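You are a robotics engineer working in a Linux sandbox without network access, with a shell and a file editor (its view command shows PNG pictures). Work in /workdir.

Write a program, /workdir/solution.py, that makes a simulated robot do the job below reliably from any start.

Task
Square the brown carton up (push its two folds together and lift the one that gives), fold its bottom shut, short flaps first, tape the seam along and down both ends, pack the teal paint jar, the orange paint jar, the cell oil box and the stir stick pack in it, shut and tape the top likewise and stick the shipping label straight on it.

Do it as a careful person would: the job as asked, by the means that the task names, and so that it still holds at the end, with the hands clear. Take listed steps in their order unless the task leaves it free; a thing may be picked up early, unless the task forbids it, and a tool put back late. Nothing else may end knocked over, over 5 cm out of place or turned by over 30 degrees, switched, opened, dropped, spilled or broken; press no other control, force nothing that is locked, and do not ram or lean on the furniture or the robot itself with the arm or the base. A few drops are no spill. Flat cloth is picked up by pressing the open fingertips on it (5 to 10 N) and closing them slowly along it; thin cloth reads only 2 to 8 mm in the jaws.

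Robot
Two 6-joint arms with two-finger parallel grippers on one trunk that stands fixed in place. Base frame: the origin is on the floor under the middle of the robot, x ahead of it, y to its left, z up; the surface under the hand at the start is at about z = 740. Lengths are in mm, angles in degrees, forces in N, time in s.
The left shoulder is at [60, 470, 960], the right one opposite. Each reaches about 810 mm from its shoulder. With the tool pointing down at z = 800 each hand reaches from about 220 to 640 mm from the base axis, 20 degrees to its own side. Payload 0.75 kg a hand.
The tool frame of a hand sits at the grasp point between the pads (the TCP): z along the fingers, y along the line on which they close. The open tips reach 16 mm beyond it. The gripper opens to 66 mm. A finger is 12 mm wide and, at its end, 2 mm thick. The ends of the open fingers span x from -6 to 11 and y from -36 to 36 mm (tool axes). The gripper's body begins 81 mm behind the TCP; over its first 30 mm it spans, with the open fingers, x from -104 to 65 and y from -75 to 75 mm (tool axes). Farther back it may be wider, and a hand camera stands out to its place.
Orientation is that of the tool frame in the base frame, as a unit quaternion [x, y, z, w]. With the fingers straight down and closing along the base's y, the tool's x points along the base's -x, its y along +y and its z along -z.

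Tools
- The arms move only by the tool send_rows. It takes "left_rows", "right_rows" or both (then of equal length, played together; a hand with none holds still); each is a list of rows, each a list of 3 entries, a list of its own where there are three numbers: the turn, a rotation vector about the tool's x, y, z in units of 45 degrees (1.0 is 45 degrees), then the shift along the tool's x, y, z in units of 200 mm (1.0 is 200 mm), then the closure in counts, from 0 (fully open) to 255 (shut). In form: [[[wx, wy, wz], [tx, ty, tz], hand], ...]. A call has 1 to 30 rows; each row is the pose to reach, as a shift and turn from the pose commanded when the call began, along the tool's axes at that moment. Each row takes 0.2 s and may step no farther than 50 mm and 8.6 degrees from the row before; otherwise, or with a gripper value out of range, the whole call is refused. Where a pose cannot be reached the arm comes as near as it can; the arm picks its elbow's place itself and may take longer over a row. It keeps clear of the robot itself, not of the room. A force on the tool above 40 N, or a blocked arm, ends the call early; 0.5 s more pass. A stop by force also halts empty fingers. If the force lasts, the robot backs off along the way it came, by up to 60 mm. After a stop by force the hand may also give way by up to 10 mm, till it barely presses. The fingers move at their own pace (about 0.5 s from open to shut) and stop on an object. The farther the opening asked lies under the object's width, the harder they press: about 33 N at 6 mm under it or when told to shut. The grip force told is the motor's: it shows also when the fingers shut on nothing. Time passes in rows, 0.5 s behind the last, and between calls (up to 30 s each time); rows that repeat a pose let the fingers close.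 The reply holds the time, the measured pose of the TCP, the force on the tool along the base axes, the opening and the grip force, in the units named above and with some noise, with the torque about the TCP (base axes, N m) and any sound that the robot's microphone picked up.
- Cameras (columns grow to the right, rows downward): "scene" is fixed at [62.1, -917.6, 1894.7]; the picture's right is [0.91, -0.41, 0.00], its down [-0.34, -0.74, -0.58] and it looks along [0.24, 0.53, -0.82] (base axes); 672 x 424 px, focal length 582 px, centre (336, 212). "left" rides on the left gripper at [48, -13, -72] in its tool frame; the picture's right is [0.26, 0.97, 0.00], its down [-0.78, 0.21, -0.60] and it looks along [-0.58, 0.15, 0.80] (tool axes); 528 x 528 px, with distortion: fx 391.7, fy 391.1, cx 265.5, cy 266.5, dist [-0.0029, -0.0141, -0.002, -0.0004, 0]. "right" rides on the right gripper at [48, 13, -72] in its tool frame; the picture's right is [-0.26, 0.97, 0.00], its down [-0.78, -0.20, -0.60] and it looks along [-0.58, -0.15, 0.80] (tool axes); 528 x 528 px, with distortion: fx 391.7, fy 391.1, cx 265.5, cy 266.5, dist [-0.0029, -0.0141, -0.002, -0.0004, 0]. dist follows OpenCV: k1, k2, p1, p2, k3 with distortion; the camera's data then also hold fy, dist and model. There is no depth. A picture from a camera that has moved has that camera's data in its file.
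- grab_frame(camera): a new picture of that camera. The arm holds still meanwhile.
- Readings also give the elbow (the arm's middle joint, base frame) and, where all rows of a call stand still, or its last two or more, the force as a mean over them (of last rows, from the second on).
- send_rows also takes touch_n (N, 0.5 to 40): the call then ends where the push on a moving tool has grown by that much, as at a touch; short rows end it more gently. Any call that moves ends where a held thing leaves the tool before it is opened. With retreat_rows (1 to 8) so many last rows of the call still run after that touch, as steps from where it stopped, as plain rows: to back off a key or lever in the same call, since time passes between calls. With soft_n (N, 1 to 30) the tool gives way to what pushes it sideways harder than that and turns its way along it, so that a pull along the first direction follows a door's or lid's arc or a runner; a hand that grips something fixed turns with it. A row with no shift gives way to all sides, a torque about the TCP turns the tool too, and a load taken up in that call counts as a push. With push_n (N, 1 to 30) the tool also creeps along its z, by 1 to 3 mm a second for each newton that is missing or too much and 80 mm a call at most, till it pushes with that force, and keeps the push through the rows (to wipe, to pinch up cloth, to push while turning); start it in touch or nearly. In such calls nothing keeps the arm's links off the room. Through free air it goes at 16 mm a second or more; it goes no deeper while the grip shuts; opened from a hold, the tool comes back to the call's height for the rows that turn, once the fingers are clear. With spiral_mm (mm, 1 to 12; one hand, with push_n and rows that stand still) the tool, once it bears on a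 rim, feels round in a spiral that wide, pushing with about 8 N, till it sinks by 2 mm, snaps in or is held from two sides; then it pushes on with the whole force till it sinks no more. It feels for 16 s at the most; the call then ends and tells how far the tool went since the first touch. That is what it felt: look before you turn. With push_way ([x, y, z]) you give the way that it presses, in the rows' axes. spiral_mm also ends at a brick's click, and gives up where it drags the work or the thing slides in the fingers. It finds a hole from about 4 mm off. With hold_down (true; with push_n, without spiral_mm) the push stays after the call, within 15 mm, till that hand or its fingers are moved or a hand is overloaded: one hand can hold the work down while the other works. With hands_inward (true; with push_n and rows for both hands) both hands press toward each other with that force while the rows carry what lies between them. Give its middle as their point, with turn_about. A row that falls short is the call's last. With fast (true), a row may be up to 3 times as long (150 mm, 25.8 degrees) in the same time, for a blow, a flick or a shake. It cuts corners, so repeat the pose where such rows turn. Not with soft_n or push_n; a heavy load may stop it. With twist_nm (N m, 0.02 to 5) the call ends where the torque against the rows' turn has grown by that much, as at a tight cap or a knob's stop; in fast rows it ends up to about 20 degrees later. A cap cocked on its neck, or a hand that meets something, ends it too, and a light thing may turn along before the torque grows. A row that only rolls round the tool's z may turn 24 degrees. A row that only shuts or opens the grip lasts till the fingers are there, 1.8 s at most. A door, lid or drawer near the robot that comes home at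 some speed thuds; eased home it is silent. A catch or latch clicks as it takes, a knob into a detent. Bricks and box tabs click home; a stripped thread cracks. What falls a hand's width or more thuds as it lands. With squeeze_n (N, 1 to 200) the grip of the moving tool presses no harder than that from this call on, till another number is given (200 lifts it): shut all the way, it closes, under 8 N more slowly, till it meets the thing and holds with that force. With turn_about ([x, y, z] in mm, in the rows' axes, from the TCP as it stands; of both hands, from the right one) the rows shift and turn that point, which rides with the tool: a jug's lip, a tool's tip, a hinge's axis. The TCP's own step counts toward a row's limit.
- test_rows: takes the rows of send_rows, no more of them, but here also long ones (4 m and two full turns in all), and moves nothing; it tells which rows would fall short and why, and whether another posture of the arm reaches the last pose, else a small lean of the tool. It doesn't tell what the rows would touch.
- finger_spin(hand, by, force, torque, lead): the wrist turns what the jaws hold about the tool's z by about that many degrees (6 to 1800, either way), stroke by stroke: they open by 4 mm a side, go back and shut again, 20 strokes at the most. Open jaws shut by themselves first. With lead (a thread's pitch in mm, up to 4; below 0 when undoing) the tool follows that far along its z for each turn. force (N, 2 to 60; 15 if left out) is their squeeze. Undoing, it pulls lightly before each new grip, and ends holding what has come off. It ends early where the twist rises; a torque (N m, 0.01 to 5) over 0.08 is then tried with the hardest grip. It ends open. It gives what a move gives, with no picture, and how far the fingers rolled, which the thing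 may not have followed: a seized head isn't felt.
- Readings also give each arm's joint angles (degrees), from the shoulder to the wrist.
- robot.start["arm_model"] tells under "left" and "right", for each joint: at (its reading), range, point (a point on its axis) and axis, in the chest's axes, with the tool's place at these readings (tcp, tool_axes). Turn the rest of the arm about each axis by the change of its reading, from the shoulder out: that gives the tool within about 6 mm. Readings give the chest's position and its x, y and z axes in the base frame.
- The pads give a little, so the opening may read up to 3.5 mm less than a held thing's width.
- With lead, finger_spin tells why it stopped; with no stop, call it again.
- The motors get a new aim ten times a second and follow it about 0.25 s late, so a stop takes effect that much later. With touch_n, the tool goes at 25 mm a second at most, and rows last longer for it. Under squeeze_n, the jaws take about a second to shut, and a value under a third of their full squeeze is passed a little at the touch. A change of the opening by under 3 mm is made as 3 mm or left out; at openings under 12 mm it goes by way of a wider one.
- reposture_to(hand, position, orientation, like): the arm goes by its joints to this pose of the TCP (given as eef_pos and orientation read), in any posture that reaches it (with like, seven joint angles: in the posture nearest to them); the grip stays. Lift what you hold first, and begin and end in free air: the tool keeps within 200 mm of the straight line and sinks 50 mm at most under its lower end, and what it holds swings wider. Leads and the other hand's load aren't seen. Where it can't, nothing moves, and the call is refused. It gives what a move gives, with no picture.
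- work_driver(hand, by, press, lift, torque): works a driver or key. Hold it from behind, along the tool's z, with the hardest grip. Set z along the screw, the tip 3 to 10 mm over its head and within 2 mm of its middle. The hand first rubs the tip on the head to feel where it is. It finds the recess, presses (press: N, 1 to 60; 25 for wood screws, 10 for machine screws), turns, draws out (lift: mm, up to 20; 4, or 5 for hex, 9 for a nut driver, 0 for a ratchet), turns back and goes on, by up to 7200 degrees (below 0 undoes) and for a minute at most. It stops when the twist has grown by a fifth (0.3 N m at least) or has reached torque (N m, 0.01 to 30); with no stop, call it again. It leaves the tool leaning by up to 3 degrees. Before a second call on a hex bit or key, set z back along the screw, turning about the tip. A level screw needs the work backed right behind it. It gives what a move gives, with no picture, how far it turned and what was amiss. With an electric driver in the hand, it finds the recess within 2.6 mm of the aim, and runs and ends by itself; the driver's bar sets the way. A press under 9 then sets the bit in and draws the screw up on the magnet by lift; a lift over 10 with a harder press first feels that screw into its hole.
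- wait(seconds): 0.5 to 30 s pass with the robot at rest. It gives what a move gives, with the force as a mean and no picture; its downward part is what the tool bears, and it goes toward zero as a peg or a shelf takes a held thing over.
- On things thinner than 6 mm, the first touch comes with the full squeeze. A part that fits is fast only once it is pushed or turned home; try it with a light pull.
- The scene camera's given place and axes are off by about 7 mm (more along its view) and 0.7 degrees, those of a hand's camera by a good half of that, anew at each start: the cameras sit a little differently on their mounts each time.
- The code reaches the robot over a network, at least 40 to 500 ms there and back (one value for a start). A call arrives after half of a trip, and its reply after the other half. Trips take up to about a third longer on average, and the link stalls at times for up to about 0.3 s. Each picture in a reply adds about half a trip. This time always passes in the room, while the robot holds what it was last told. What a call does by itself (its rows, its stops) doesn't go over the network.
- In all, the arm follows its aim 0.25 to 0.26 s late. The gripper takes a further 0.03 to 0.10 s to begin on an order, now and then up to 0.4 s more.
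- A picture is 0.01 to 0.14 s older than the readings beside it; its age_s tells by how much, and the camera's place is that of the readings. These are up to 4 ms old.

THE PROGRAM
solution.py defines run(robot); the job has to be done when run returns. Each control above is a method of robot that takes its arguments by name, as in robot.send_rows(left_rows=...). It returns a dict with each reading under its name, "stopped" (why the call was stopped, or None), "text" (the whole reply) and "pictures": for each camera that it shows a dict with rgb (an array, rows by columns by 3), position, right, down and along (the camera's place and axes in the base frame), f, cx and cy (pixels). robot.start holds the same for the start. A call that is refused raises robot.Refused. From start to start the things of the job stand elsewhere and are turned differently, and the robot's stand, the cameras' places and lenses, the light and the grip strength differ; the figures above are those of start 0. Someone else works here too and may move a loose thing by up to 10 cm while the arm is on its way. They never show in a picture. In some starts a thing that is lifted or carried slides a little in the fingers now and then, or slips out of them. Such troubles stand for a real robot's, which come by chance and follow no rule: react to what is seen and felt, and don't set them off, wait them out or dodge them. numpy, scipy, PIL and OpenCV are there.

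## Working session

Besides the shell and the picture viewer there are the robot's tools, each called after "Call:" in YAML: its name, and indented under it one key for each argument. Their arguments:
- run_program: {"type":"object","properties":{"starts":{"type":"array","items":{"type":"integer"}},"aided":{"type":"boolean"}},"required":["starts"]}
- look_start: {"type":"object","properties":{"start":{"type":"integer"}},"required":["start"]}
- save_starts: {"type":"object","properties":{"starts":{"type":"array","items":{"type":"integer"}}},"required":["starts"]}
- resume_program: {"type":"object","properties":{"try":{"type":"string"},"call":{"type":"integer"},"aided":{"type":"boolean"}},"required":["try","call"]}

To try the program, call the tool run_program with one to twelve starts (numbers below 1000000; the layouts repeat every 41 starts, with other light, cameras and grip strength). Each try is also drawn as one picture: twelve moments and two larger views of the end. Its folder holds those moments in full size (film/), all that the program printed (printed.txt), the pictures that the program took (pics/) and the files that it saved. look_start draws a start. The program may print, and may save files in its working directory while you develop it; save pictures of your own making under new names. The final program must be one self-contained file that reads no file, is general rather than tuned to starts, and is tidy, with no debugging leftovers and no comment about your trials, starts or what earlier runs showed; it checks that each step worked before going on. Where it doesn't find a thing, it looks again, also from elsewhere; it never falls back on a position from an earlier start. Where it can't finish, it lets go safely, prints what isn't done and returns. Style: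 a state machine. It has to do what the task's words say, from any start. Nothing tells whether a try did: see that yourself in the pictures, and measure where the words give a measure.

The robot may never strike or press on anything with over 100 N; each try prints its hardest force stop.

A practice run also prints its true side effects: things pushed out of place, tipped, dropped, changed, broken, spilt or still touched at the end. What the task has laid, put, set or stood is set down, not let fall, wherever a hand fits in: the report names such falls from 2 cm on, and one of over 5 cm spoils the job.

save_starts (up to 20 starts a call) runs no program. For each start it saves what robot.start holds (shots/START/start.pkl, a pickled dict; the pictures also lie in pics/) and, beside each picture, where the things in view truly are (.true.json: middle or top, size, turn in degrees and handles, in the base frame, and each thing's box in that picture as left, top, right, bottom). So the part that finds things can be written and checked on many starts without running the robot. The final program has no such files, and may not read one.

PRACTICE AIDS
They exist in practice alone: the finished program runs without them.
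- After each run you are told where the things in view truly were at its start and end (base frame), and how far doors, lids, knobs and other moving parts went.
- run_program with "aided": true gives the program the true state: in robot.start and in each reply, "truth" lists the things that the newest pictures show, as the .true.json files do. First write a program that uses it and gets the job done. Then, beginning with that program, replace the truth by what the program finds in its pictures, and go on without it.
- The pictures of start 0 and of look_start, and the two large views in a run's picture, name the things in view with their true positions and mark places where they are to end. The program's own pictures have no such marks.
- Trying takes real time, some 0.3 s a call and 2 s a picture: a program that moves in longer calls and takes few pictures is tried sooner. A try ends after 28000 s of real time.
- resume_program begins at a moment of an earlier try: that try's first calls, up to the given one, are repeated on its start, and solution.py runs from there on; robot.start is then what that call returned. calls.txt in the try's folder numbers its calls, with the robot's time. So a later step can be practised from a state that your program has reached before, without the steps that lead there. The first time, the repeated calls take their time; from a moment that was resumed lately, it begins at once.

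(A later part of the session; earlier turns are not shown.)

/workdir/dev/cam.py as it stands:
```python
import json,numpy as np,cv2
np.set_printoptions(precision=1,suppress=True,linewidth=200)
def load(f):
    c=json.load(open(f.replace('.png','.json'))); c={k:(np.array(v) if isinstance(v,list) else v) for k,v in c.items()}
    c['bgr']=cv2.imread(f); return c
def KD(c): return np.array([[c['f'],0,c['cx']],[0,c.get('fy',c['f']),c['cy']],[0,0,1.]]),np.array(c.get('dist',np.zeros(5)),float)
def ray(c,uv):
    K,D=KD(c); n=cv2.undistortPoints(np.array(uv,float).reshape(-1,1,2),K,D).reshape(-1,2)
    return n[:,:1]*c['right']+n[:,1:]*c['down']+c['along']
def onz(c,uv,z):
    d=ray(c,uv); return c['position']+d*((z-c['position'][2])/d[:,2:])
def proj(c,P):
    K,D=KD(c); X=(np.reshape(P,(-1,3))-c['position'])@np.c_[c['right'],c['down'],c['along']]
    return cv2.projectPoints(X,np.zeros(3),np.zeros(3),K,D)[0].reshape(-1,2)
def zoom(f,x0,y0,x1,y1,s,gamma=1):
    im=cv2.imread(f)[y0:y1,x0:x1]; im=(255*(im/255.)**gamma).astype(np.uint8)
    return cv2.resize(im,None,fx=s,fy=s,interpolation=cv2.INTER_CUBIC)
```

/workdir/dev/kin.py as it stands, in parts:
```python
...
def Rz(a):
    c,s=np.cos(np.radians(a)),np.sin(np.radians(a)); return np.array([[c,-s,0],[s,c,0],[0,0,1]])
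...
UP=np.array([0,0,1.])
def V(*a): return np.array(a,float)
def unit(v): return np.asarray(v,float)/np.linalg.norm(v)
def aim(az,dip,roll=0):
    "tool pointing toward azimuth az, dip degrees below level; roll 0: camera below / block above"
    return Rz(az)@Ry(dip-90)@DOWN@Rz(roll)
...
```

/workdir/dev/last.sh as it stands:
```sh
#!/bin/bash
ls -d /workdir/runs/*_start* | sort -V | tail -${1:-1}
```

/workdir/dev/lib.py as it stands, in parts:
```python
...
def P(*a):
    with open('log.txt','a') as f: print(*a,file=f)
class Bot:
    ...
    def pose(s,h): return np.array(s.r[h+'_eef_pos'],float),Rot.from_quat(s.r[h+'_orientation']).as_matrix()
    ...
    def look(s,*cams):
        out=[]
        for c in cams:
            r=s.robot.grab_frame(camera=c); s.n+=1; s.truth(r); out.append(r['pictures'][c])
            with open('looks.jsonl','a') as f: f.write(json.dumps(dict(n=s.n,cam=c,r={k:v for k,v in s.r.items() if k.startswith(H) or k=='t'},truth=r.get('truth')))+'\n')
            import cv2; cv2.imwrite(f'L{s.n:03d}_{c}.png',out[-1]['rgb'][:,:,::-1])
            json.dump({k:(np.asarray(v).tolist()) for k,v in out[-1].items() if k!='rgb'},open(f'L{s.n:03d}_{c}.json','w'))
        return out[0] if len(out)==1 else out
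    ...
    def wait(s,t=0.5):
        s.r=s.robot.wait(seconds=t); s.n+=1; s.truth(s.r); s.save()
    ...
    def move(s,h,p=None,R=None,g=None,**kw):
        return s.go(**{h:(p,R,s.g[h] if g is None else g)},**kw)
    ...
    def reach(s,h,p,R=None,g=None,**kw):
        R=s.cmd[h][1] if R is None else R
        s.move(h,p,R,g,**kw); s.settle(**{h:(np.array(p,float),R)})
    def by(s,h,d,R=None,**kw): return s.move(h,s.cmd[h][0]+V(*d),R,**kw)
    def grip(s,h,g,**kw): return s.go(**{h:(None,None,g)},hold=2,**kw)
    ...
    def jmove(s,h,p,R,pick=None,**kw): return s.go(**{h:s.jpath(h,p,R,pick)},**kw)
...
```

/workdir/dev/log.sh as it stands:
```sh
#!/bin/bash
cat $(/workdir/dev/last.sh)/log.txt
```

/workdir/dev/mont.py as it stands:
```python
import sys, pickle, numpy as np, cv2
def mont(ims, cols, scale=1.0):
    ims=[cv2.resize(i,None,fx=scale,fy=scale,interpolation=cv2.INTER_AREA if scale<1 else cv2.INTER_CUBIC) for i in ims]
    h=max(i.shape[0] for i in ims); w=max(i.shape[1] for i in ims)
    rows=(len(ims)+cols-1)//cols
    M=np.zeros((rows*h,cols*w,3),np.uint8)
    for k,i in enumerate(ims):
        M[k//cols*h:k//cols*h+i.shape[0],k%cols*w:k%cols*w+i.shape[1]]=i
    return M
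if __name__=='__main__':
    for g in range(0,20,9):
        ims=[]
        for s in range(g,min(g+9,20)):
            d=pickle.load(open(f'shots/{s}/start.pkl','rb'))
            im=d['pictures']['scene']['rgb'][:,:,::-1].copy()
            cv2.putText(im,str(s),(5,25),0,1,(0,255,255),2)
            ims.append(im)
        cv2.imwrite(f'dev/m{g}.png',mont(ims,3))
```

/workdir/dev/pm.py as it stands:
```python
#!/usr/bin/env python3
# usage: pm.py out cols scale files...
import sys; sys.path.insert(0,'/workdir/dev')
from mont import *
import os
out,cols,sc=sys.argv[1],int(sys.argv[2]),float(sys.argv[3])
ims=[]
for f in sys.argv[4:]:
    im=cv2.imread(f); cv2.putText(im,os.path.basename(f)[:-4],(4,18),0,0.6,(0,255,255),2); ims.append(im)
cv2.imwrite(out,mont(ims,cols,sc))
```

Call:
resume_program:
  try: "017_start7"
  call: 15
  aided: true

```text
start 7: the program ran to its end; ended at 53 s after 23 calls; force stops 0; side effects: kit box back is still touched; picture: runs/018_start7/film.png
truly, at the start (base frame, mm): brown carton middle [393.0, -88.0, 742.0], turned -87.0 degrees; teal paint jar middle [440.0, 258.0, 769.0], turned -91.0 degrees; brown carton inside top [349.0, -90.0, 818.0], turned -87.0 degrees; orange paint jar middle [438.0, 158.0, 769.0], turned -91.0 degrees; cell oil box middle [341.0, 275.0, 766.0], turned -91.0 degrees; stir stick pack middle [339.0, 172.0, 761.0], turned -91.0 degrees; shipping label middle [576.0, 122.0, 815.0], turned -91.0 degrees; order board middle [384.0, 209.0, 744.0], turned -91.0 degrees; brown carton left bottom flap middle [307.0, -62.0, 748.0], turned to 0.0 degrees (shut 90.0, open 0.0); brown carton front bottom flap middle [305.0, -92.0, 742.0], turned to 0.0 degrees (shut 90.0, open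 0.0); brown carton left wall middle [392.0, -58.0, 748.0], turned to 2.0 degrees (shut 90.0, open 0.0); brown carton back bottom flap middle [312.0, -242.0, 751.0], turned to 0.0 degrees (shut 90.0, open 0.0); brown carton back wall middle [401.0, -238.0, 751.0], turned to 178.0 degrees (shut 90.0, open 0.0); brown carton left top flap middle [477.0, -53.0, 748.0], turned to 0.0 degrees (shut 90.0, open 0.0); brown carton front top flap middle [482.0, -83.0, 742.0], turned to 0.0 degrees (shut 90.0, open 0.0); brown carton right bottom flap middle [318.0, -272.0, 744.0], turned to -0.0 degrees (shut 90.0, open 0.0)
truly, at the end (base frame, mm): brown carton middle [399.0, -297.0, 742.0], turned -112.0 degrees; teal paint jar middle [440.0, 258.0, 769.0], turned -91.0 degrees; brown carton inside top [358.0, -280.0, 818.0], turned -112.0 degrees; orange paint jar middle [443.0, 159.0, 769.0], turned -91.0 degrees; cell oil box middle [341.0, 275.0, 766.0], turned -91.0 degrees; stir stick pack middle [339.0, 172.0, 761.0], turned -91.0 degrees; shipping label middle [576.0, 122.0, 815.0], turned -91.0 degrees; brown carton back wall middle [427.0, -229.0, 876.0], turned to 60.9 degrees (shut 90.0, open 0.0); brown carton back bottom flap middle [345.0, -195.0, 876.0], turned to 0.0 degrees (shut 90.0, open 0.0); brown carton back top flap middle [509.0, -263.0, 876.0], turned to 0.0 degrees (shut 90.0, open 0.0); brown carton right wall middle [372.0, -362.0, 810.0], turned to 119.1 degrees (shut 90.0, open 0.0); brown carton right bottom flap middle [294.0, -329.0, 810.0], turned to 0.0 degrees (shut 90.0, open 0.0); order board middle [384.0, 209.0, 744.0], turned -91.0 degrees; brown carton front bottom flap middle [317.0, -263.0, 742.0], turned to 1.0 degrees (shut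 90.0, open 0.0); brown carton right top flap middle [451.0, -394.0, 810.0], turned to -0.0 degrees (shut 90.0, open 0.0); brown carton front top flap middle [481.0, -331.0, 742.0], turned to 0.5 degrees (shut 90.0, open 0.0)
truly, parts that move: brown carton left bottom flap turns from 90 (shut) to 0 (open) degrees: 0 at the start, 0 to 0 on the way, -0 at the end; brown carton front bottom flap turns from 90 (shut) to 0 (open) degrees: 0 at the start, 0 to 1 on the way, 1 at the end; brown carton left wall turns from 90 (shut) to 0 (open) degrees: 2 at the start, 2 to 130.1 on the way, 119.1 at the end; brown carton back bottom flap turns from 90 (shut) to 0 (open) degrees: 0 at the start, 0 to 0 on the way, 0 at the end; brown carton back wall turns from 90 (shut) to 0 (open) degrees: 178 at the start, 49.9 to 178 on the way, 60.9 at the end; brown carton left top flap turns from 90 (shut) to 0 (open) degrees: 0 at the start, 0 to 0 on the way, 0 at the end; brown carton front top flap turns from 90 (shut) to 0 (open) degrees: 0 at the start, 0 to 0.5 on the way, 0.5 at the end; brown carton right bottom flap turns from 90 (shut) to 0 (open) degrees: -0 at the start, -0 to -0 on the way, 0 at the end
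```

```bash
cd /workdir; dev/log.sh; dev/last.sh; ls $(dev/last.sh)
```

```text
resumed from /workdir/runs/017_start7/states.pkl 15 dist 1.1
[395.5 -73.2 740. ] [ 0. -1.  0.] [1. 0. 0.]
#16 l p[403  36 751] e[28 28  1] F[-8 22 12] g0 W10 B:0,0,-,- T:0,0,0,0 in[351,-74,818,-89] 
#16 r p[ 402 -333  780] e[  9 -31  -5] F[  7 -15  -3] g0 W10 B:0,0,-,- T:0,0,0,0 in[351,-74,818,-89] 
#17 l p[404  36 751] e[19 19  3] F[-8 19 10] g0 W15 B:0,0,-,- T:0,0,0,0 in[351,-74,819,-89] 
#17 r p[ 400 -330  794] e[  4 -24  -8] F[  2 -12  -4] g0 W15 B:0,0,-,- T:0,0,0,0 in[351,-74,819,-89] 
#18 l p[405  36 751] e[15 13  4] F[-7 14 10] g0 W23 B:0,0,-,- T:0,0,0,0 in[352,-74,819,-89] 
#18 r p[ 399 -323  813] e[  2 -22  -8] F[ -1 -11  -4] g0 W23 B:0,0,-,- T:0,0,0,0 in[352,-74,819,-89] 
#19 l p[408  38 751] e[15 11  5] F[-4 11 11] g0 W37 B:0,0,-,- T:0,0,0,0 in[354,-73,819,-90] 
#19 r p[ 401 -305  845] e[  4 -24  -7] F[ -3 -14   0] g0 W37 B:0,0,-,- T:0,0,0,0 in[354,-73,819,-90] 
#20 l p[408  38 751] e[13  9  6] F[-6 13 10] g0 W54 B:0,0,-,- T:0,0,0,0 in[356,-75,819,-89] 
#20 r p[ 405 -276  876] e[  9 -24   1] F[ -6 -15  11] g0 W54 B:0,0,-,- T:0,0,0,0 in[356,-75,819,-89] 
#21 l p[408  38 751] e[11  7  6] F[-8 14 11] g0 W79 B:0,0,-,0 T:0,0,0,- in[353,-75,819,-90] 
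#21 r p[ 397 -223  891] e[ 1 -5  1] F[-6 -6  0] g0 W79 B:0,0,-,0 T:0,0,0,- in[353,-75,819,-90] 
#22 l p[408  38 751] e[11  8  6] F[-9 13 11] g0 W109 B:0,0,-,0 T:0,0,-,0 in[357,-128,824,-89] 
#22 r p[ 402 -200  893] e[  7 -21  -2] F[ -8 -15   0] g0 W109 B:0,0,-,0 T:0,0,-,0 in[357,-128,824,-89] 
#24 r p[ 402 -200  893] e[  7 -21  -2] F[ -8 -15   0] g0 W109 B:0,0,-,0 T:0,0,-,0 in[357,-128,824,-89] 
#25 r p[ 400 -244  893] e[ 0  2 -2] F[ 8  4 -2] g0 W78 B:0,0,-,0 T:0,0,-,0 in[356,-96,818,-89] 
after 90 W73 B:0,0,-,0 T:0,0,-,0 in[355,-84,818,-90]
#27 r p[ 407 -182  889] e[ 13 -29  -4] F[-10 -20   1] g0 W126 B:0,0,-,0 T:0,0,-,0 in[361,-155,828,-90] 
#28 r p[ 401 -232  904] e[ 1 14 10] F[4 6 9] g0 W105 B:0,0,-,0 T:0,0,-,0 in[364,-156,818,-95] 
after 100 W105 B:0,0,-,0 T:0,0,-,0 in[364,-156,818,-95]
#30 r p[ 399 -135  890] e[ 5 -7  4] F[-5 -8  3] g0 W122 B:0,0,-,0 T:0,0,-,0 in[361,-157,818,-96] 
#31 r p[ 404 -243  895] e[4 3 1] F[8 6 3] g0 W118 B:0,0,-,0 T:-,0,-,0 in[369,-258,818,-94] 
after 110 W118 B:0,0,-,0 T:-,0,-,0 in[369,-258,818,-94]
#33 r p[ 394 -108  878] e[ 2 -4  3] F[-6 -7  1] g0 W130 B:0,0,-,0 T:0,-,-,0 in[337,-165,818,-115] 
#34 r p[ 402 -241  894] e[ 2  4 -1] F[8 5 2] g0 W119 B:0,0,-,0 T:0,-,-,0 in[358,-280,818,-112] 
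after 120 W119 B:0,0,-,0 T:0,-,-,0 in[358,-280,818,-112]
/workdir/runs/018_start7
L023_scene.json
L023_scene.png
L036_scene.json
L036_scene.png
L037_left.json
L037_left.png
L038_right.json
L038_right.png
calls.txt
film
film.png
log.txt
looks.jsonl
moves.jsonl
pics
printed.txt
solution.py
states.pkl
```

```bash
cd /workdir; R=$(dev/last.sh); python3 dev/pm.py /tmp/m.png 2 1 $R/L023_scene.png $R/L036_scene.png
```

```text
(no output)
```

View /tmp/m.png

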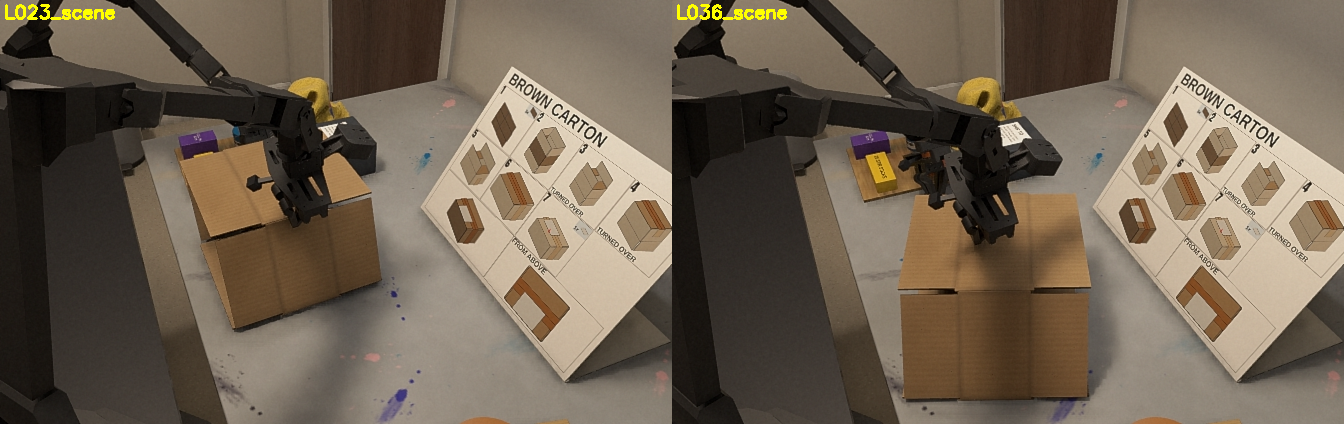

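```bash
cd /workdir
ls runs/005_start0/pics runs/002_start1/pics; python3 - <<'E'
import json,glob
for s in range(41):
    for f in glob.glob(f'/workdir/shots/{s}/pics/*.true.json'):
        T={t['name']:t for t in json.load(open(f))['things']}
        if 'red tape gun' in T:
            g=T['red tape gun']; i=T.get('brown carton inside',{})
            print(s,f[-15:-10],g['centre'],g['yaw'],g.get('handles'),i.get('top'),i.get('yaw')); break
E
```

```text
runs/002_start1/pics:
000_left.json
000_left.png
000_right.json
000_right.png
000_scene.json
000_scene.png

runs/005_start0/pics:
000_left.json
000_left.png
000_right.json
000_right.png
000_scene.json
000_scene.png
002_right.json
002_right.png
004_right.json
004_right.png
007_right.json
007_right.png
009_right.json
009_right.png
011_right.json
011_right.png
014_right.json
014_right.png
016_right.json
016_right.png
019_scene.json
019_scene.png
021_left.json
021_left.png
```

```bash
cd /workdir; R=runs/005_start0/pics; python3 dev/pm.py /tmp/m.png 3 0.9 $R/002_right.png $R/004_right.png $R/007_right.png $R/009_right.png $R/011_right.png $R/014_right.png; grep -h -o '"name": "red tape gun"[^}]*}' -r runs/005_start0 shots | head -5
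```

```text
(no output)
```

View /tmp/m.png

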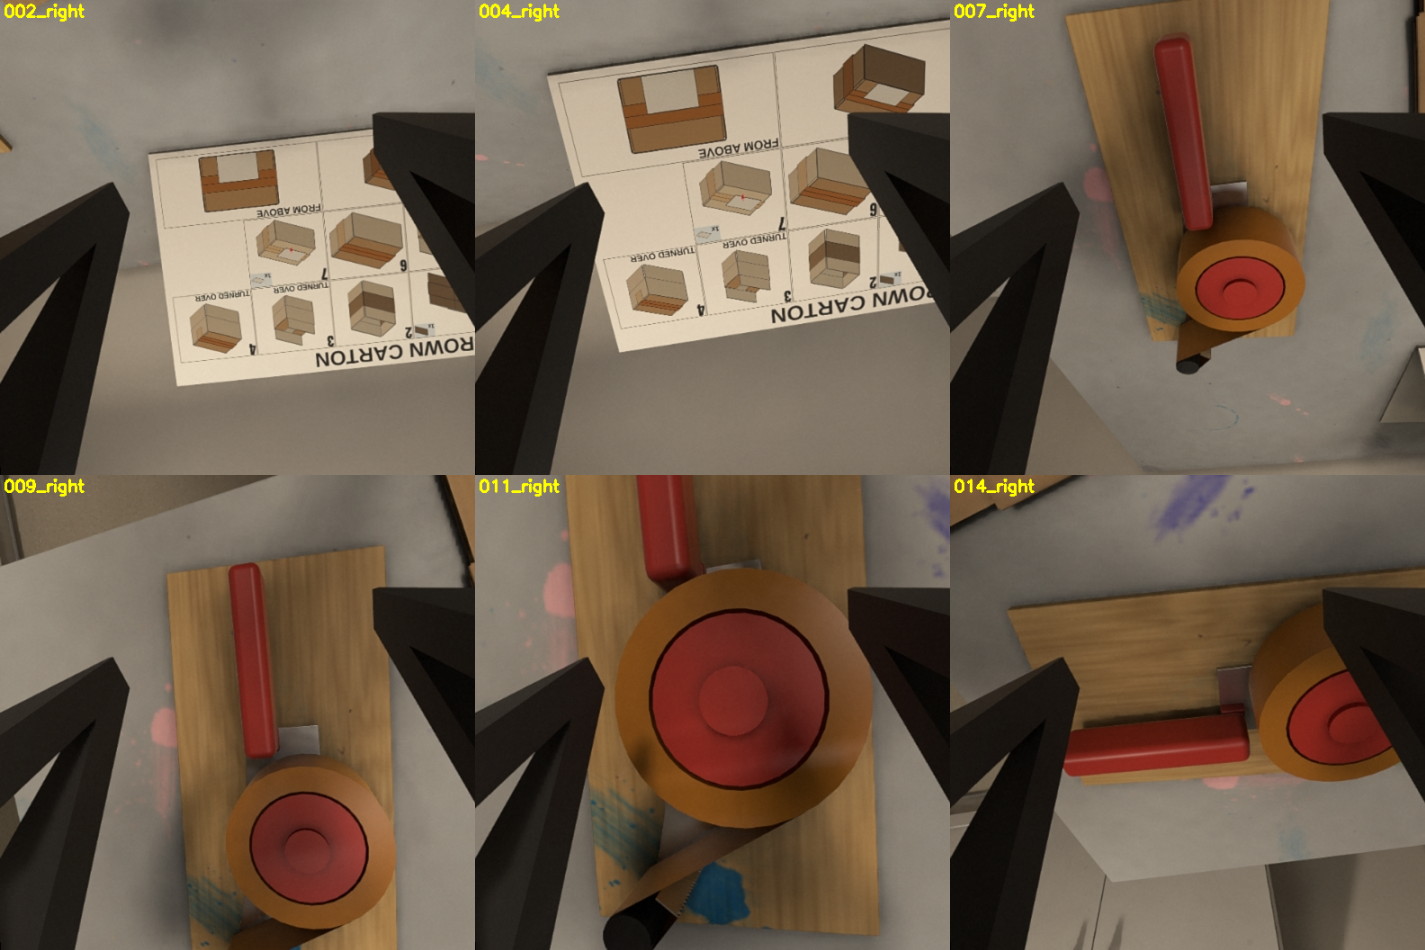

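```bash
cd /workdir; cat >> dev/lib.py <<'E'
CAMP={'left':V(48,-13,-72),'right':V(48,13,-72)}
CAMA={'left':unit(V(-.58,.15,.80)),'right':unit(V(-.58,-.15,.80))}
def campose(h,target,R,dist):
    "TCP pose with orientation R whose camera has target on its axis at dist"
    return V(*target)-R@(CAMP[h]+CAMA[h]*dist),R
E
cat > solution.py <<'E'
import sys; sys.path.insert(0,'/workdir/dev')
from lib import *
def run(robot):
    b=Bot(robot)
    tg=V(600,-720,780)
    for az,dip,d in ((-20,125,190),(-20,125,300),(-70,75,190),(-100,70,190),(40,75,190),(60,70,200),(-20,80,230),(-20,150,200)):
        try:
            p,R=campose('right',tg,aim(az,dip),d)
            b.move('right',b.cmd['right'][0]*V(1,1,0)+UP*950)
            b.jmove('right',p*V(1,1,0)+UP*max(950,p[2]),R)
            b.move('right',p,R); b.wait(.5)
            b.look('right'); P(az,dip,b.n,b.T.get('red tape gun'))
        except Exception as e: P(az,dip,str(e)[:80])
E
```

```text
(no output)
```

Call:
run_program:
  starts: [0]
  aided: true

```text
start 0: the program ran to its end; ended at 33 s after 21 calls; force stops 0; side effects: none; picture: runs/019_start0/film.png
truly, at the start (base frame, mm): teal paint jar middle [441.0, 78.0, 769.0], turned -94.0 degrees; brown carton inside top [313.0, -268.0, 818.0], turned -83.0 degrees; orange paint jar middle [434.0, -21.0, 769.0], turned -94.0 degrees; cell oil box middle [343.0, 101.0, 766.0], turned -94.0 degrees; stir stick pack middle [335.0, -2.0, 761.0], turned -94.0 degrees; shipping label middle [558.0, -1.0, 815.0], turned -111.0 degrees; order board middle [382.0, 33.0, 744.0], turned -94.0 degrees; brown carton back wall middle [376.0, -412.0, 751.0], turned to 178.0 degrees (shut 90.0, open 0.0); brown carton left wall middle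 [354.0, -233.0, 748.0], turned to 2.0 degrees (shut 90.0, open 0.0); brown carton back top flap middle [464.0, -401.0, 751.0], turned to 0.0 degrees (shut 90.0, open 0.0); brown carton back bottom flap middle [288.0, -423.0, 751.0], turned to 0.0 degrees (shut 90.0, open 0.0); brown carton front top flap middle [446.0, -252.0, 742.0], turned to 0.0 degrees (shut 90.0, open 0.0); brown carton front bottom flap middle [269.0, -274.0, 742.0], turned to 0.0 degrees (shut 90.0, open 0.0); brown carton left top flap middle [438.0, -223.0, 748.0], turned to 0.0 degrees (shut 90.0, open 0.0); brown carton left bottom flap middle [269.0, -243.0, 748.0], turned to 0.0 degrees (shut 90.0, open 0.0); label feeder middle [583.0, -10.0, 777.0], turned -111.0 degrees
truly, at the end (base frame, mm): teal paint jar middle [441.0, 78.0, 769.0], turned -94.0 degrees; orange paint jar middle [434.0, -21.0, 769.0], turned -94.0 degrees; cell oil box middle [343.0, 101.0, 766.0], turned -94.0 degrees; stir stick pack middle [335.0, -2.0, 761.0], turned -94.0 degrees; shipping label middle [558.0, -1.0, 815.0], turned -111.0 degrees; red tape gun middle [464.0, -672.0, 777.0], turned -6.0 degrees; tape gun board middle [464.0, -681.0, 744.0], turned -98.0 degrees; order board middle [382.0, 33.0, 744.0], turned -94.0 degrees; label feeder middle [583.0, -10.0, 777.0], turned -111.0 degrees; brown carton back top flap middle [464.0, -401.0, 751.0], turned to 0.0 degrees (shut 90.0, open 0.0); brown carton back wall middle [376.0, -412.0, 751.0], turned to 178.0 degrees (shut 90.0, open 0.0); rumpled yellow t-shirt middle [607.0, 183.0, 776.0], its own corners (two of the hem, then the upper outer ends) [[607.0, 263.0, 742.0], [618.0, 190.0, 742.0], [515.0, 136.0, 741.0], [690.0, 238.0, 741.0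]], the middle of its top edge [594.0, 101.0, 745.0], 19% lying open; brown carton left wall middle [354.0, -233.0, 748.0], turned to 2.0 degrees (shut 90.0, open 0.0); brown carton left top flap middle [438.0, -223.0, 748.0], turned to 0.0 degrees (shut 90.0, open 0.0); brown carton back bottom flap middle [288.0, -423.0, 751.0], turned to 0.0 degrees (shut 90.0, open 0.0); brown carton front top flap middle [446.0, -252.0, 742.0], turned to 0.0 degrees (shut 90.0, open 0.0)
truly, parts that move: brown carton back wall turns from 90 (shut) to 0 (open) degrees: 178 at the start, 178 to 178 on the way, 178 at the end; brown carton left wall turns from 90 (shut) to 0 (open) degrees: 2 at the start, 2 to 2 on the way, 2 at the end; brown carton back top flap turns from 90 (shut) to 0 (open) degrees: 0 at the start, 0 to 0 on the way, 0 at the end; brown carton back bottom flap turns from 90 (shut) to 0 (open) degrees: 0 at the start, 0 to 0 on the way, 0 at the end; brown carton front top flap turns from 90 (shut) to 0 (open) degrees: 0 at the start, 0 to 0 on the way, 0 at the end; brown carton front bottom flap turns from 90 (shut) to 0 (open) degrees: 0 at the start, 0 to 0 on the way, 0 at the end; brown carton left top flap turns from 90 (shut) to 0 (open) degrees: 0 at the start, 0 to 0 on the way, 0 at the end; brown carton left bottom flap turns from 90 (shut) to 0 (open) degrees: 0 at the start, 0 to 0 on the way, 0 at the end
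```

```bash
cd /workdir; dev/log.sh | grep -v '^#'; R=$(dev/last.sh); python3 dev/pm.py /tmp/m.png 3 0.9 $R/L*right.png
```

```text
-20 125 min() iterable argument is empty
-20 125 min() iterable argument is empty
-70 75 7 {'name': 'red tape gun', 'centre': [464.0, -672.0, 777.0], 'size': [307.0, 125.0, 58.0], 'yaw': -6.0, 'tilt': 0, 'foot_top_z': [748.0, 806.0], 'handles': [[369.0, -679.0, 777.0]], 'n': 7}
-100 70 min() iterable argument is empty
40 75 14 {'name': 'red tape gun', 'centre': [464.0, -672.0, 777.0], 'size': [307.0, 125.0, 58.0], 'yaw': -6.0, 'tilt': 0, 'foot_top_z': [748.0, 806.0], 'handles': [[369.0, -679.0, 777.0]], 'n': 14}
60 70 min() iterable argument is empty
-20 80 20 {'name': 'red tape gun', 'centre': [464.0, -672.0, 777.0], 'size': [307.0, 125.0, 58.0], 'yaw': -6.0, 'tilt': 0, 'foot_top_z': [748.0, 806.0], 'handles': [[369.0, -679.0, 777.0]], 'n': 20}
-20 150 min() iterable argument is empty
```

View /tmp/m.png

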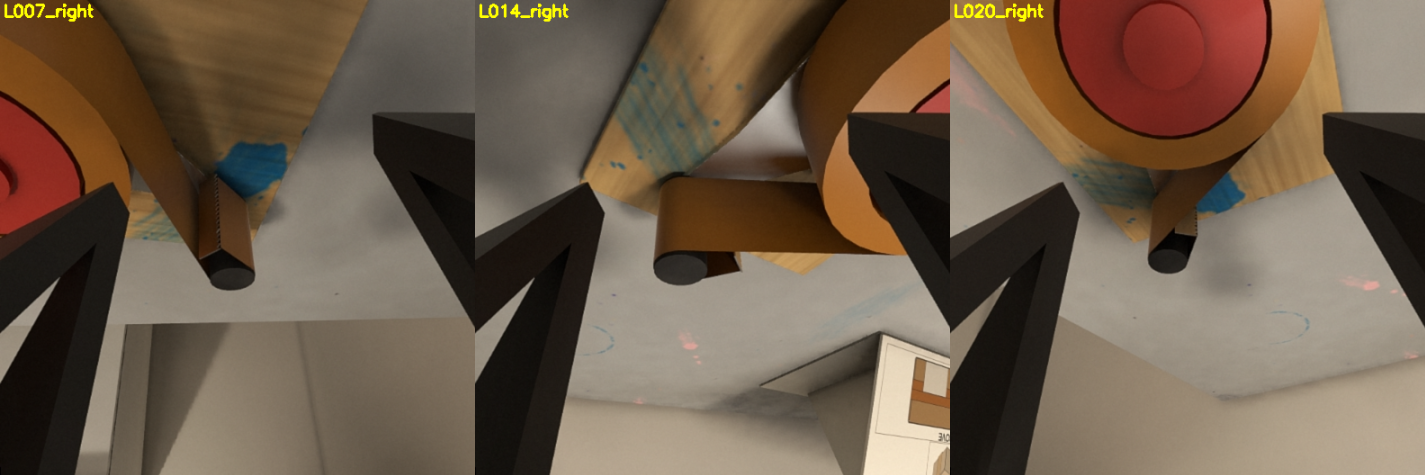

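```bash
cd /workdir; R=$(dev/last.sh); python3 - <<E
import sys; sys.path.insert(0,'dev')
from cam import *
a=zoom('$R/L007_right.png',180,150,340,340,3.5,.6); b=zoom('$R/L014_right.png',170,150,330,340,3.5,.6); c=zoom('$R/L020_right.png',180,150,340,340,3.5,.6)
cv2.imwrite('/tmp/m.png',np.hstack([a,b,c]))
E
```

```text
(no output)
```

View /tmp/m.png

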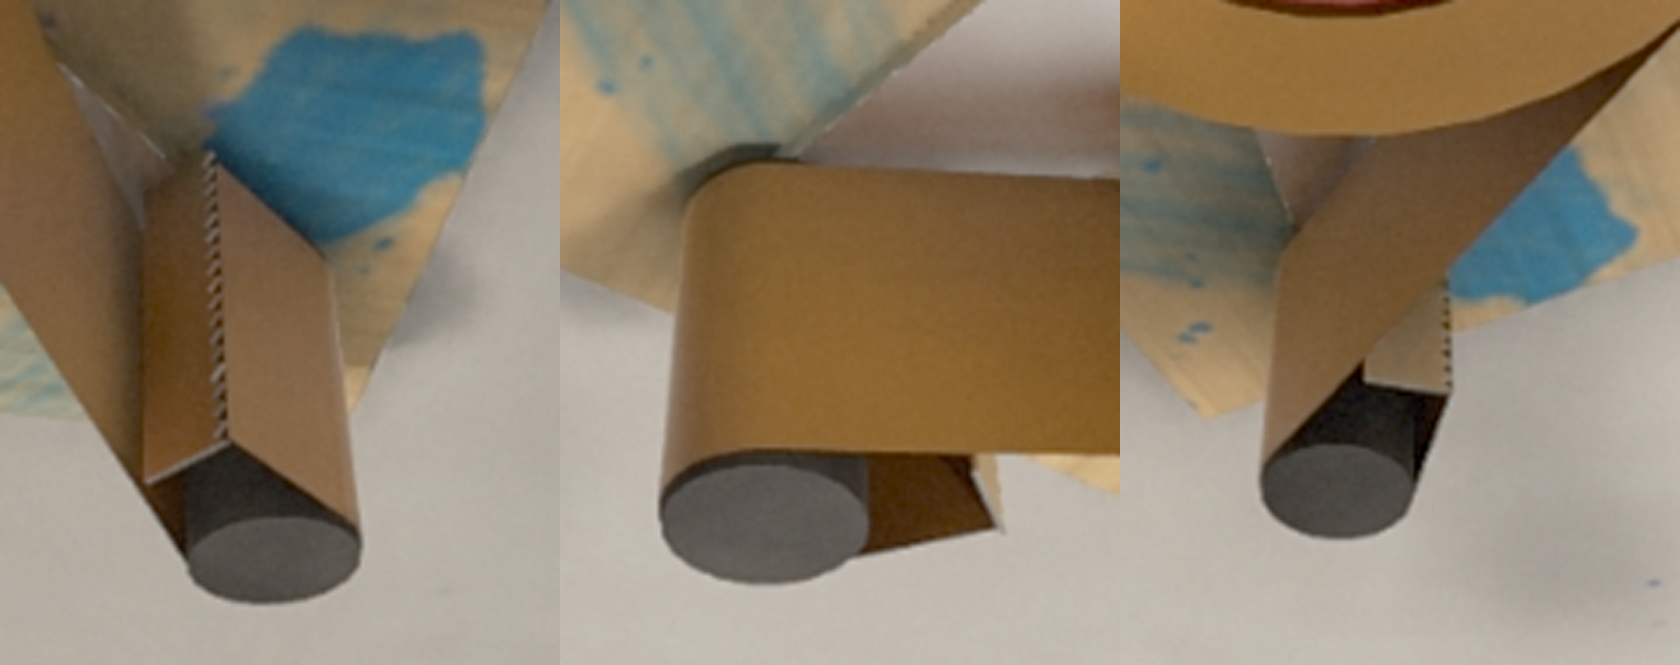

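```bash
cd /workdir; R=$(dev/last.sh); cat >> dev/cam.py <<'E'
def ortho(c,z,x0,x1,y0,y1,s=2,gamma=1,grid=50):
    "top view at height z: x up, y to the left"
    xs=np.arange(x1,x0,-1/s); ys=np.arange(y1,y0,-1/s)
    X,Y=np.meshgrid(xs,ys,indexing='ij'); uv=proj(c,np.c_[X.ravel(),Y.ravel(),np.full(X.size,z)].astype(float)).astype(np.float32).reshape(*X.shape,2)
    im=cv2.remap(c['bgr'],uv[...,0],uv[...,1],cv2.INTER_CUBIC); im=(255*(im/255.)**gamma).astype(np.uint8)
    if grid:
        for x in range(int(np.ceil(x0/grid))*grid,int(x1),grid):
            cv2.line(im,(0,int((x1-x)*s)),(12,int((x1-x)*s)),(0,255,0)); cv2.putText(im,str(x),(12,int((x1-x)*s)+4),0,.4,(0,255,0))
        for y in range(int(np.ceil(y0/grid))*grid,int(y1),grid):
            cv2.line(im,(int((y1-y)*s),0),(int((y1-y)*s),12),(0,255,0)); cv2.putText(im,str(y),(int((y1-y)*s)-15,24),0,.4,(0,255,0))
    return im
E
python3 - <<E
import sys; sys.path.insert(0,'dev')
from cam import *
fs=['runs/005_start0/pics/007_right.png','runs/005_start0/pics/009_right.png','$R/L020_right.png','$R/L007_right.png']
cv2.imwrite('/tmp/m.png',np.hstack([ortho(load(f),803,290,660,-790,-600,2.2,.7) for f in fs]))
E
```

```text
(no output)
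```

View /tmp/m.png

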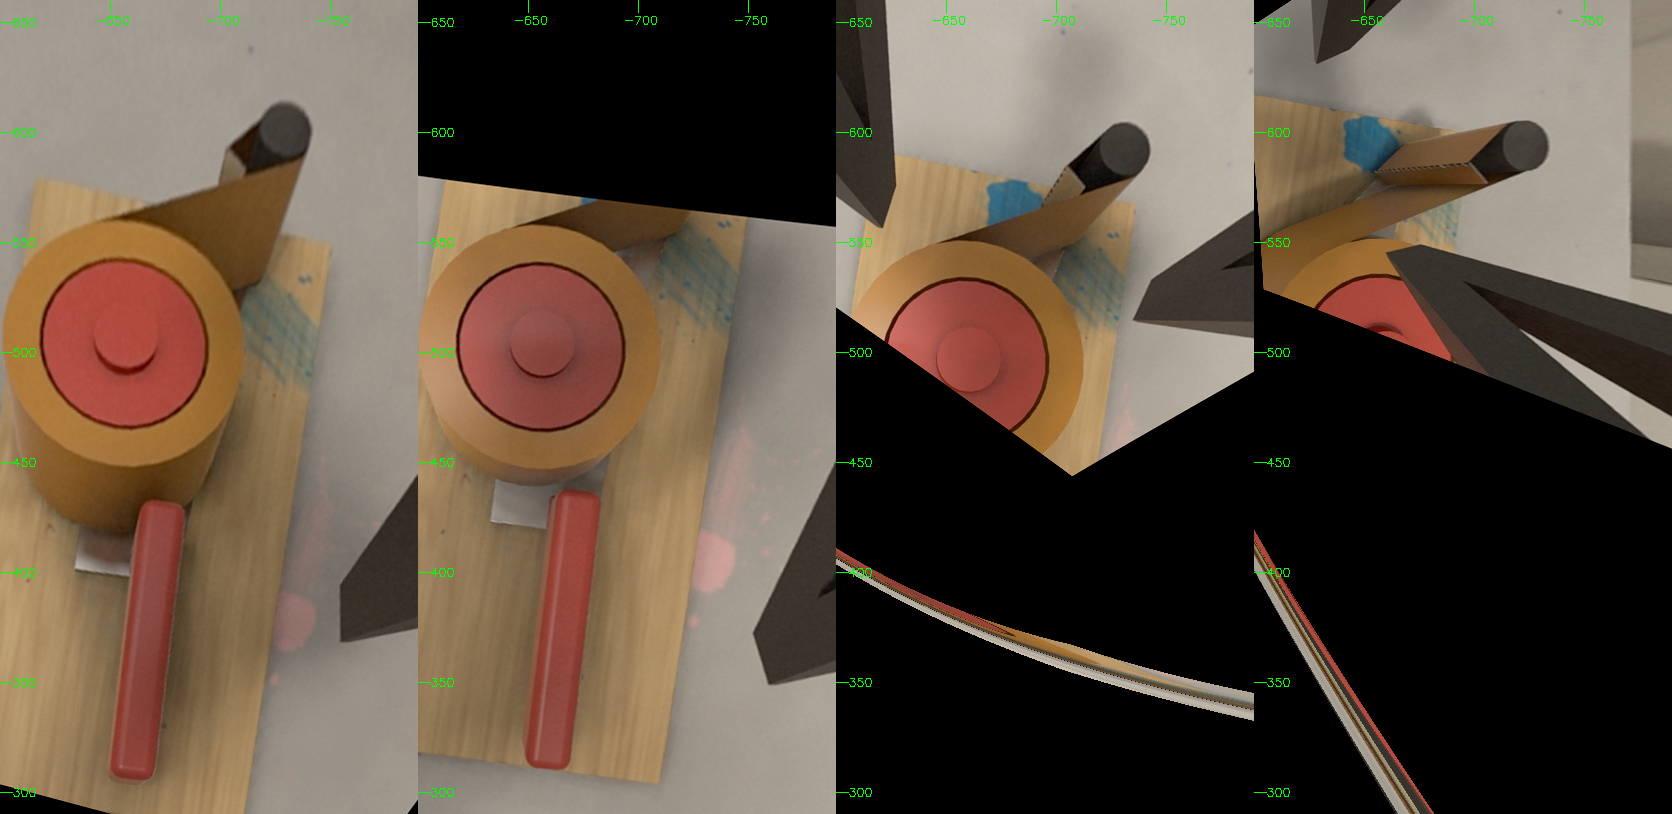

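```bash
cd /workdir
cat >> dev/lib.py <<'E'
def gun(b,h='right'):
    t=b.T['red tape gun']; p,R=b.pose(h)
    hd=V(*t['handles'][0]); c=V(*t['centre'])
    P('   gun n',t['n'],'c',c,'yaw',t['yaw'],'tilt',t['tilt'],'in tool: handle',R.T@(hd-p),'centre',R.T@(c-p),'size',t['size'])
E
cat > solution.py <<'E'
import sys; sys.path.insert(0,'/workdir/dev')
from lib import *
def run(robot):
    b=Bot(robot)
    hd=V(369,-679,777); y=-6; gx=Rz(y)@V(1,0,0)
    R=aim(y,90); p=hd+gx*42
    b.jmove('right',p+UP*130,R)
    b.look('right')
    b.reach('right',p-UP*6,R)
    b.look('right'); gun(b)
    b.grip('right',255); gun(b)
    for dz in (10,10,20,40,60):
        b.by('right',(0,0,dz)); gun(b)
    b.wait(3); gun(b)
    b.look('right','scene')
E
```

```text
(no output)
```

Call:
run_program:
  starts: [0]
  aided: true

```text
start 0: the program ran to its end; ended at 16 s after 14 calls; force stops 0; side effects: kit gun is still touched; picture: runs/020_start0/film.png
truly, at the start (base frame, mm): teal paint jar middle [441.0, 78.0, 769.0], turned -94.0 degrees; brown carton inside top [313.0, -268.0, 818.0], turned -83.0 degrees; orange paint jar middle [434.0, -21.0, 769.0], turned -94.0 degrees; cell oil box middle [343.0, 101.0, 766.0], turned -94.0 degrees; stir stick pack middle [335.0, -2.0, 761.0], turned -94.0 degrees; shipping label middle [558.0, -1.0, 815.0], turned -111.0 degrees; order board middle [382.0, 33.0, 744.0], turned -94.0 degrees; brown carton back wall middle [376.0, -412.0, 751.0], turned to 178.0 degrees (shut 90.0, open 0.0); brown carton left wall middle [354.0, -233.0, 748.0], turned to 2.0 degrees (shut 90.0, open 0.0); brown carton back top flap middle [464.0, -401.0, 751.0], turned to 0.0 degrees (shut 90.0, open 0.0); brown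 carton back bottom flap middle [288.0, -423.0, 751.0], turned to 0.0 degrees (shut 90.0, open 0.0); brown carton front top flap middle [446.0, -252.0, 742.0], turned to 0.0 degrees (shut 90.0, open 0.0); brown carton front bottom flap middle [269.0, -274.0, 742.0], turned to 0.0 degrees (shut 90.0, open 0.0); brown carton left top flap middle [438.0, -223.0, 748.0], turned to 0.0 degrees (shut 90.0, open 0.0); brown carton left bottom flap middle [269.0, -243.0, 748.0], turned to 0.0 degrees (shut 90.0, open 0.0); label feeder middle [583.0, -10.0, 777.0], turned -111.0 degrees
truly, at the end (base frame, mm): teal paint jar middle [441.0, 78.0, 769.0], turned -94.0 degrees; orange paint jar middle [434.0, -21.0, 769.0], turned -94.0 degrees; cell oil box middle [343.0, 101.0, 766.0], turned -94.0 degrees; stir stick pack middle [335.0, -2.0, 761.0], turned -94.0 degrees; shipping label middle [558.0, -1.0, 815.0], turned -111.0 degrees; red tape gun middle [452.0, -669.0, 861.0], turned -6.0 degrees; tape gun board middle [464.0, -681.0, 744.0], turned -98.0 degrees; order board middle [382.0, 33.0, 744.0], turned -94.0 degrees; brown carton back wall middle [376.0, -412.0, 751.0], turned to 178.0 degrees (shut 90.0, open 0.0); label feeder middle [583.0, -10.0, 777.0], turned -111.0 degrees; brown carton back bottom flap middle [288.0, -423.0, 751.0], turned to 0.0 degrees (shut 90.0, open 0.0); brown carton back top flap middle [464.0, -401.0, 751.0], turned to 0.0 degrees (shut 90.0, open 0.0); rumpled yellow t-shirt middle [607.0, 183.0, 776.0], its own corners (two of the hem, then the upper outer ends) [[607.0, 263.0, 742.0], [618.0, 190.0, 742.0], [515.0, 136.0, 741.0], [690.0, 238.0, 741.0]], the middle of its top edge [594.0, 101.0, 745.0], 19% lying open;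 brown carton left wall middle [354.0, -233.0, 748.0], turned to 2.0 degrees (shut 90.0, open 0.0); brown carton left top flap middle [438.0, -223.0, 748.0], turned to 0.0 degrees (shut 90.0, open 0.0); brown carton left bottom flap middle [269.0, -243.0, 748.0], turned to 0.0 degrees (shut 90.0, open 0.0)
truly, parts that move: brown carton back wall turns from 90 (shut) to 0 (open) degrees: 178 at the start, 178 to 178 on the way, 178 at the end; brown carton left wall turns from 90 (shut) to 0 (open) degrees: 2 at the start, 2 to 2 on the way, 2 at the end; brown carton back top flap turns from 90 (shut) to 0 (open) degrees: 0 at the start, 0 to 0 on the way, 0 at the end; brown carton back bottom flap turns from 90 (shut) to 0 (open) degrees: 0 at the start, 0 to 0 on the way, 0 at the end; brown carton front top flap turns from 90 (shut) to 0 (open) degrees: 0 at the start, 0 to 0 on the way, 0 at the end; brown carton front bottom flap turns from 90 (shut) to 0 (open) degrees: 0 at the start, 0 to 0 on the way, 0 at the end; brown carton left top flap turns from 90 (shut) to 0 (open) degrees: 0 at the start, 0 to 0 on the way, 0 at the end; brown carton left bottom flap turns from 90 (shut) to 0 (open) degrees: 0 at the start, 0 to 0 on the way, 0 at the end
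```

```bash
cd /workdir; dev/log.sh; R=$(dev/last.sh); python3 dev/pm.py /tmp/m.png 4 0.7 $R/L*.png
```

```text
#1 r p[ 409 -679  904] e[-2  5 -3] F[-6  4  1] g66 W2 B:-,-,-,0 T:0,-,-,0 in[313,-268,818,-83] 
#3 r p[ 414 -681  773] e[3 2 2] F[ 2 -2  4] g66 W2 B:-,-,-,0 T:0,-,-,0 in[313,-268,818,-83] 
#4 r p[ 412 -682  771] e[5 4 2] F[ 1 -1  3] g66 W2 B:-,-,-,0 T:0,-,-,0 in[313,-268,818,-83] 
   gun n 5 c [ 464. -672.  777.] yaw -6.0 tilt 0 in tool: handle [43.3 -1.3 -6.1] centre [-50.5  15.3  -5.6] size [307.0, 125.0, 58.0]
#6 r p[ 411 -682  770] e[3 4 0] F[0 0 4] g22 W2 B:-,-,-,0 T:0,-,-,0 in[313,-268,818,-83] 
   gun n 6 c [ 464. -671.  777.] yaw -6.0 tilt 0 in tool: handle [41.9 -0.4 -7.3] centre [-51.8  16.4  -7.7] size [307.0, 125.0, 58.0]
#7 r p[ 407 -681  770] e[ 0  5 -9] F[ 5 -3 -7] g22 W2 B:-,-,-,0 T:0,-,-,0 in[313,-268,818,-83] 
   gun n 7 c [ 460. -669.  777.] yaw -5.0 tilt 0 in tool: handle [41.6 -1.7 -6.6] centre [-50.9  17.4  -8.2] size [307.0, 125.0, 58.0]
#8 r p[ 405 -680  776] e[ -2   6 -12] F[ 6 -4 -9] g22 W2 B:-,-,-,0 T:0,-,-,0 in[313,-268,818,-83] 
   gun n 8 c [ 459. -667.  782.] yaw -5.0 tilt 2 in tool: handle [41.5 -1.6 -7.4] centre [-52.   18.3  -6.6] size [307.0, 125.0, 58.0]
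#9 r p[ 403 -678  794] e[ -4   7 -15] F[ 4 -2 -9] g22 W2 B:-,-,-,0 T:0,-,-,0 in[313,-268,818,-83] 
   gun n 9 c [ 457. -666.  794.] yaw -5.0 tilt 8 in tool: handle [ 40.6  -1.8 -10.8] centre [-52.2  17.8  -1.7] size [307.0, 125.0, 58.0]
#10 r p[ 402 -678  833] e[ -5   8 -16] F[  0   0 -10] g22 W2 B:-,-,-,0 T:0,-,-,0 in[313,-268,818,-83] 
   gun n 10 c [ 456. -666.  821.] yaw -5.0 tilt 19 in tool: handle [ 36.7  -1.3 -17.7] centre [-53.1  17.    9.9] size [307.0, 125.0, 58.0]
#11 r p[ 404 -680  892] e[ -4   5 -17] F[  1   0 -10] g22 W2 B:-,-,-,0 T:0,-,-,0 in[313,-268,818,-83] 
   gun n 11 c [ 452. -669.  861.] yaw -6.0 tilt 39 in tool: handle [ 26.8  -0.5 -26.2] centre [-48.3  15.6  29. ] size [307.0, 125.0, 58.0]
   gun n 12 c [ 452. -669.  861.] yaw -6.0 tilt 39 in tool: handle [ 26.5  -0.7 -27.1] centre [-48.7  15.3  30.1] size [307.0, 125.0, 58.0]
```

View /tmp/m.png

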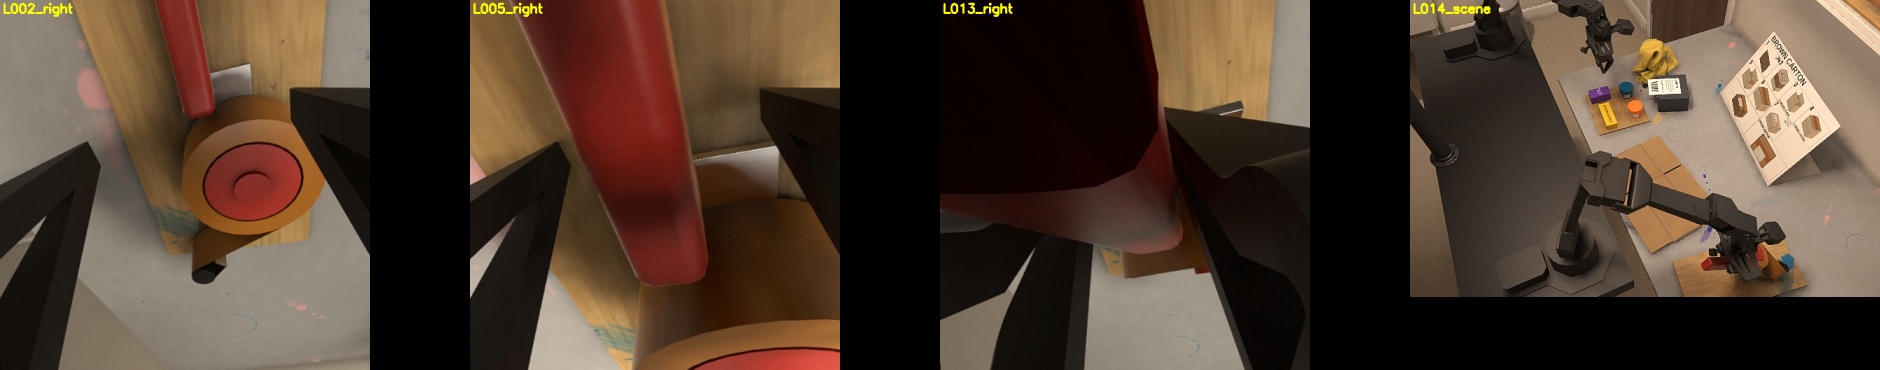

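```bash
cd /workdir; cat > solution.py <<'E'
import sys; sys.path.insert(0,'/workdir/dev')
from lib import *
def run(robot):
    b=Bot(robot)
    hd=V(369,-679,777); y=-6
    first=True
    for dip,fw in ((55,40),(42,20),(30,5)):
        gx=Rz(y)@V(1,0,0)
        R=aim(y,dip); p=hd+gx*fw-UP*9
        if first: b.jmove('right',p+UP*110,R); b.look('right'); first=False
        else: b.move('right',p+UP*60,R)
        b.reach('right',p,R)
        P('dip',dip)
        b.grip('right',255); gun(b)
        b.look('right')
        for dz in (25,20,20):
            b.by('right',(0,0,dz)); gun(b)
        b.wait(3); gun(b)
        b.by('right',(0,0,-65)); gun(b)
        b.grip('right',0); b.by('right',(0,0,60)); gun(b)
        t=b.T['red tape gun']; hd=V(*t['handles'][0]); y=t['yaw']
E
```

```text
(no output)
```

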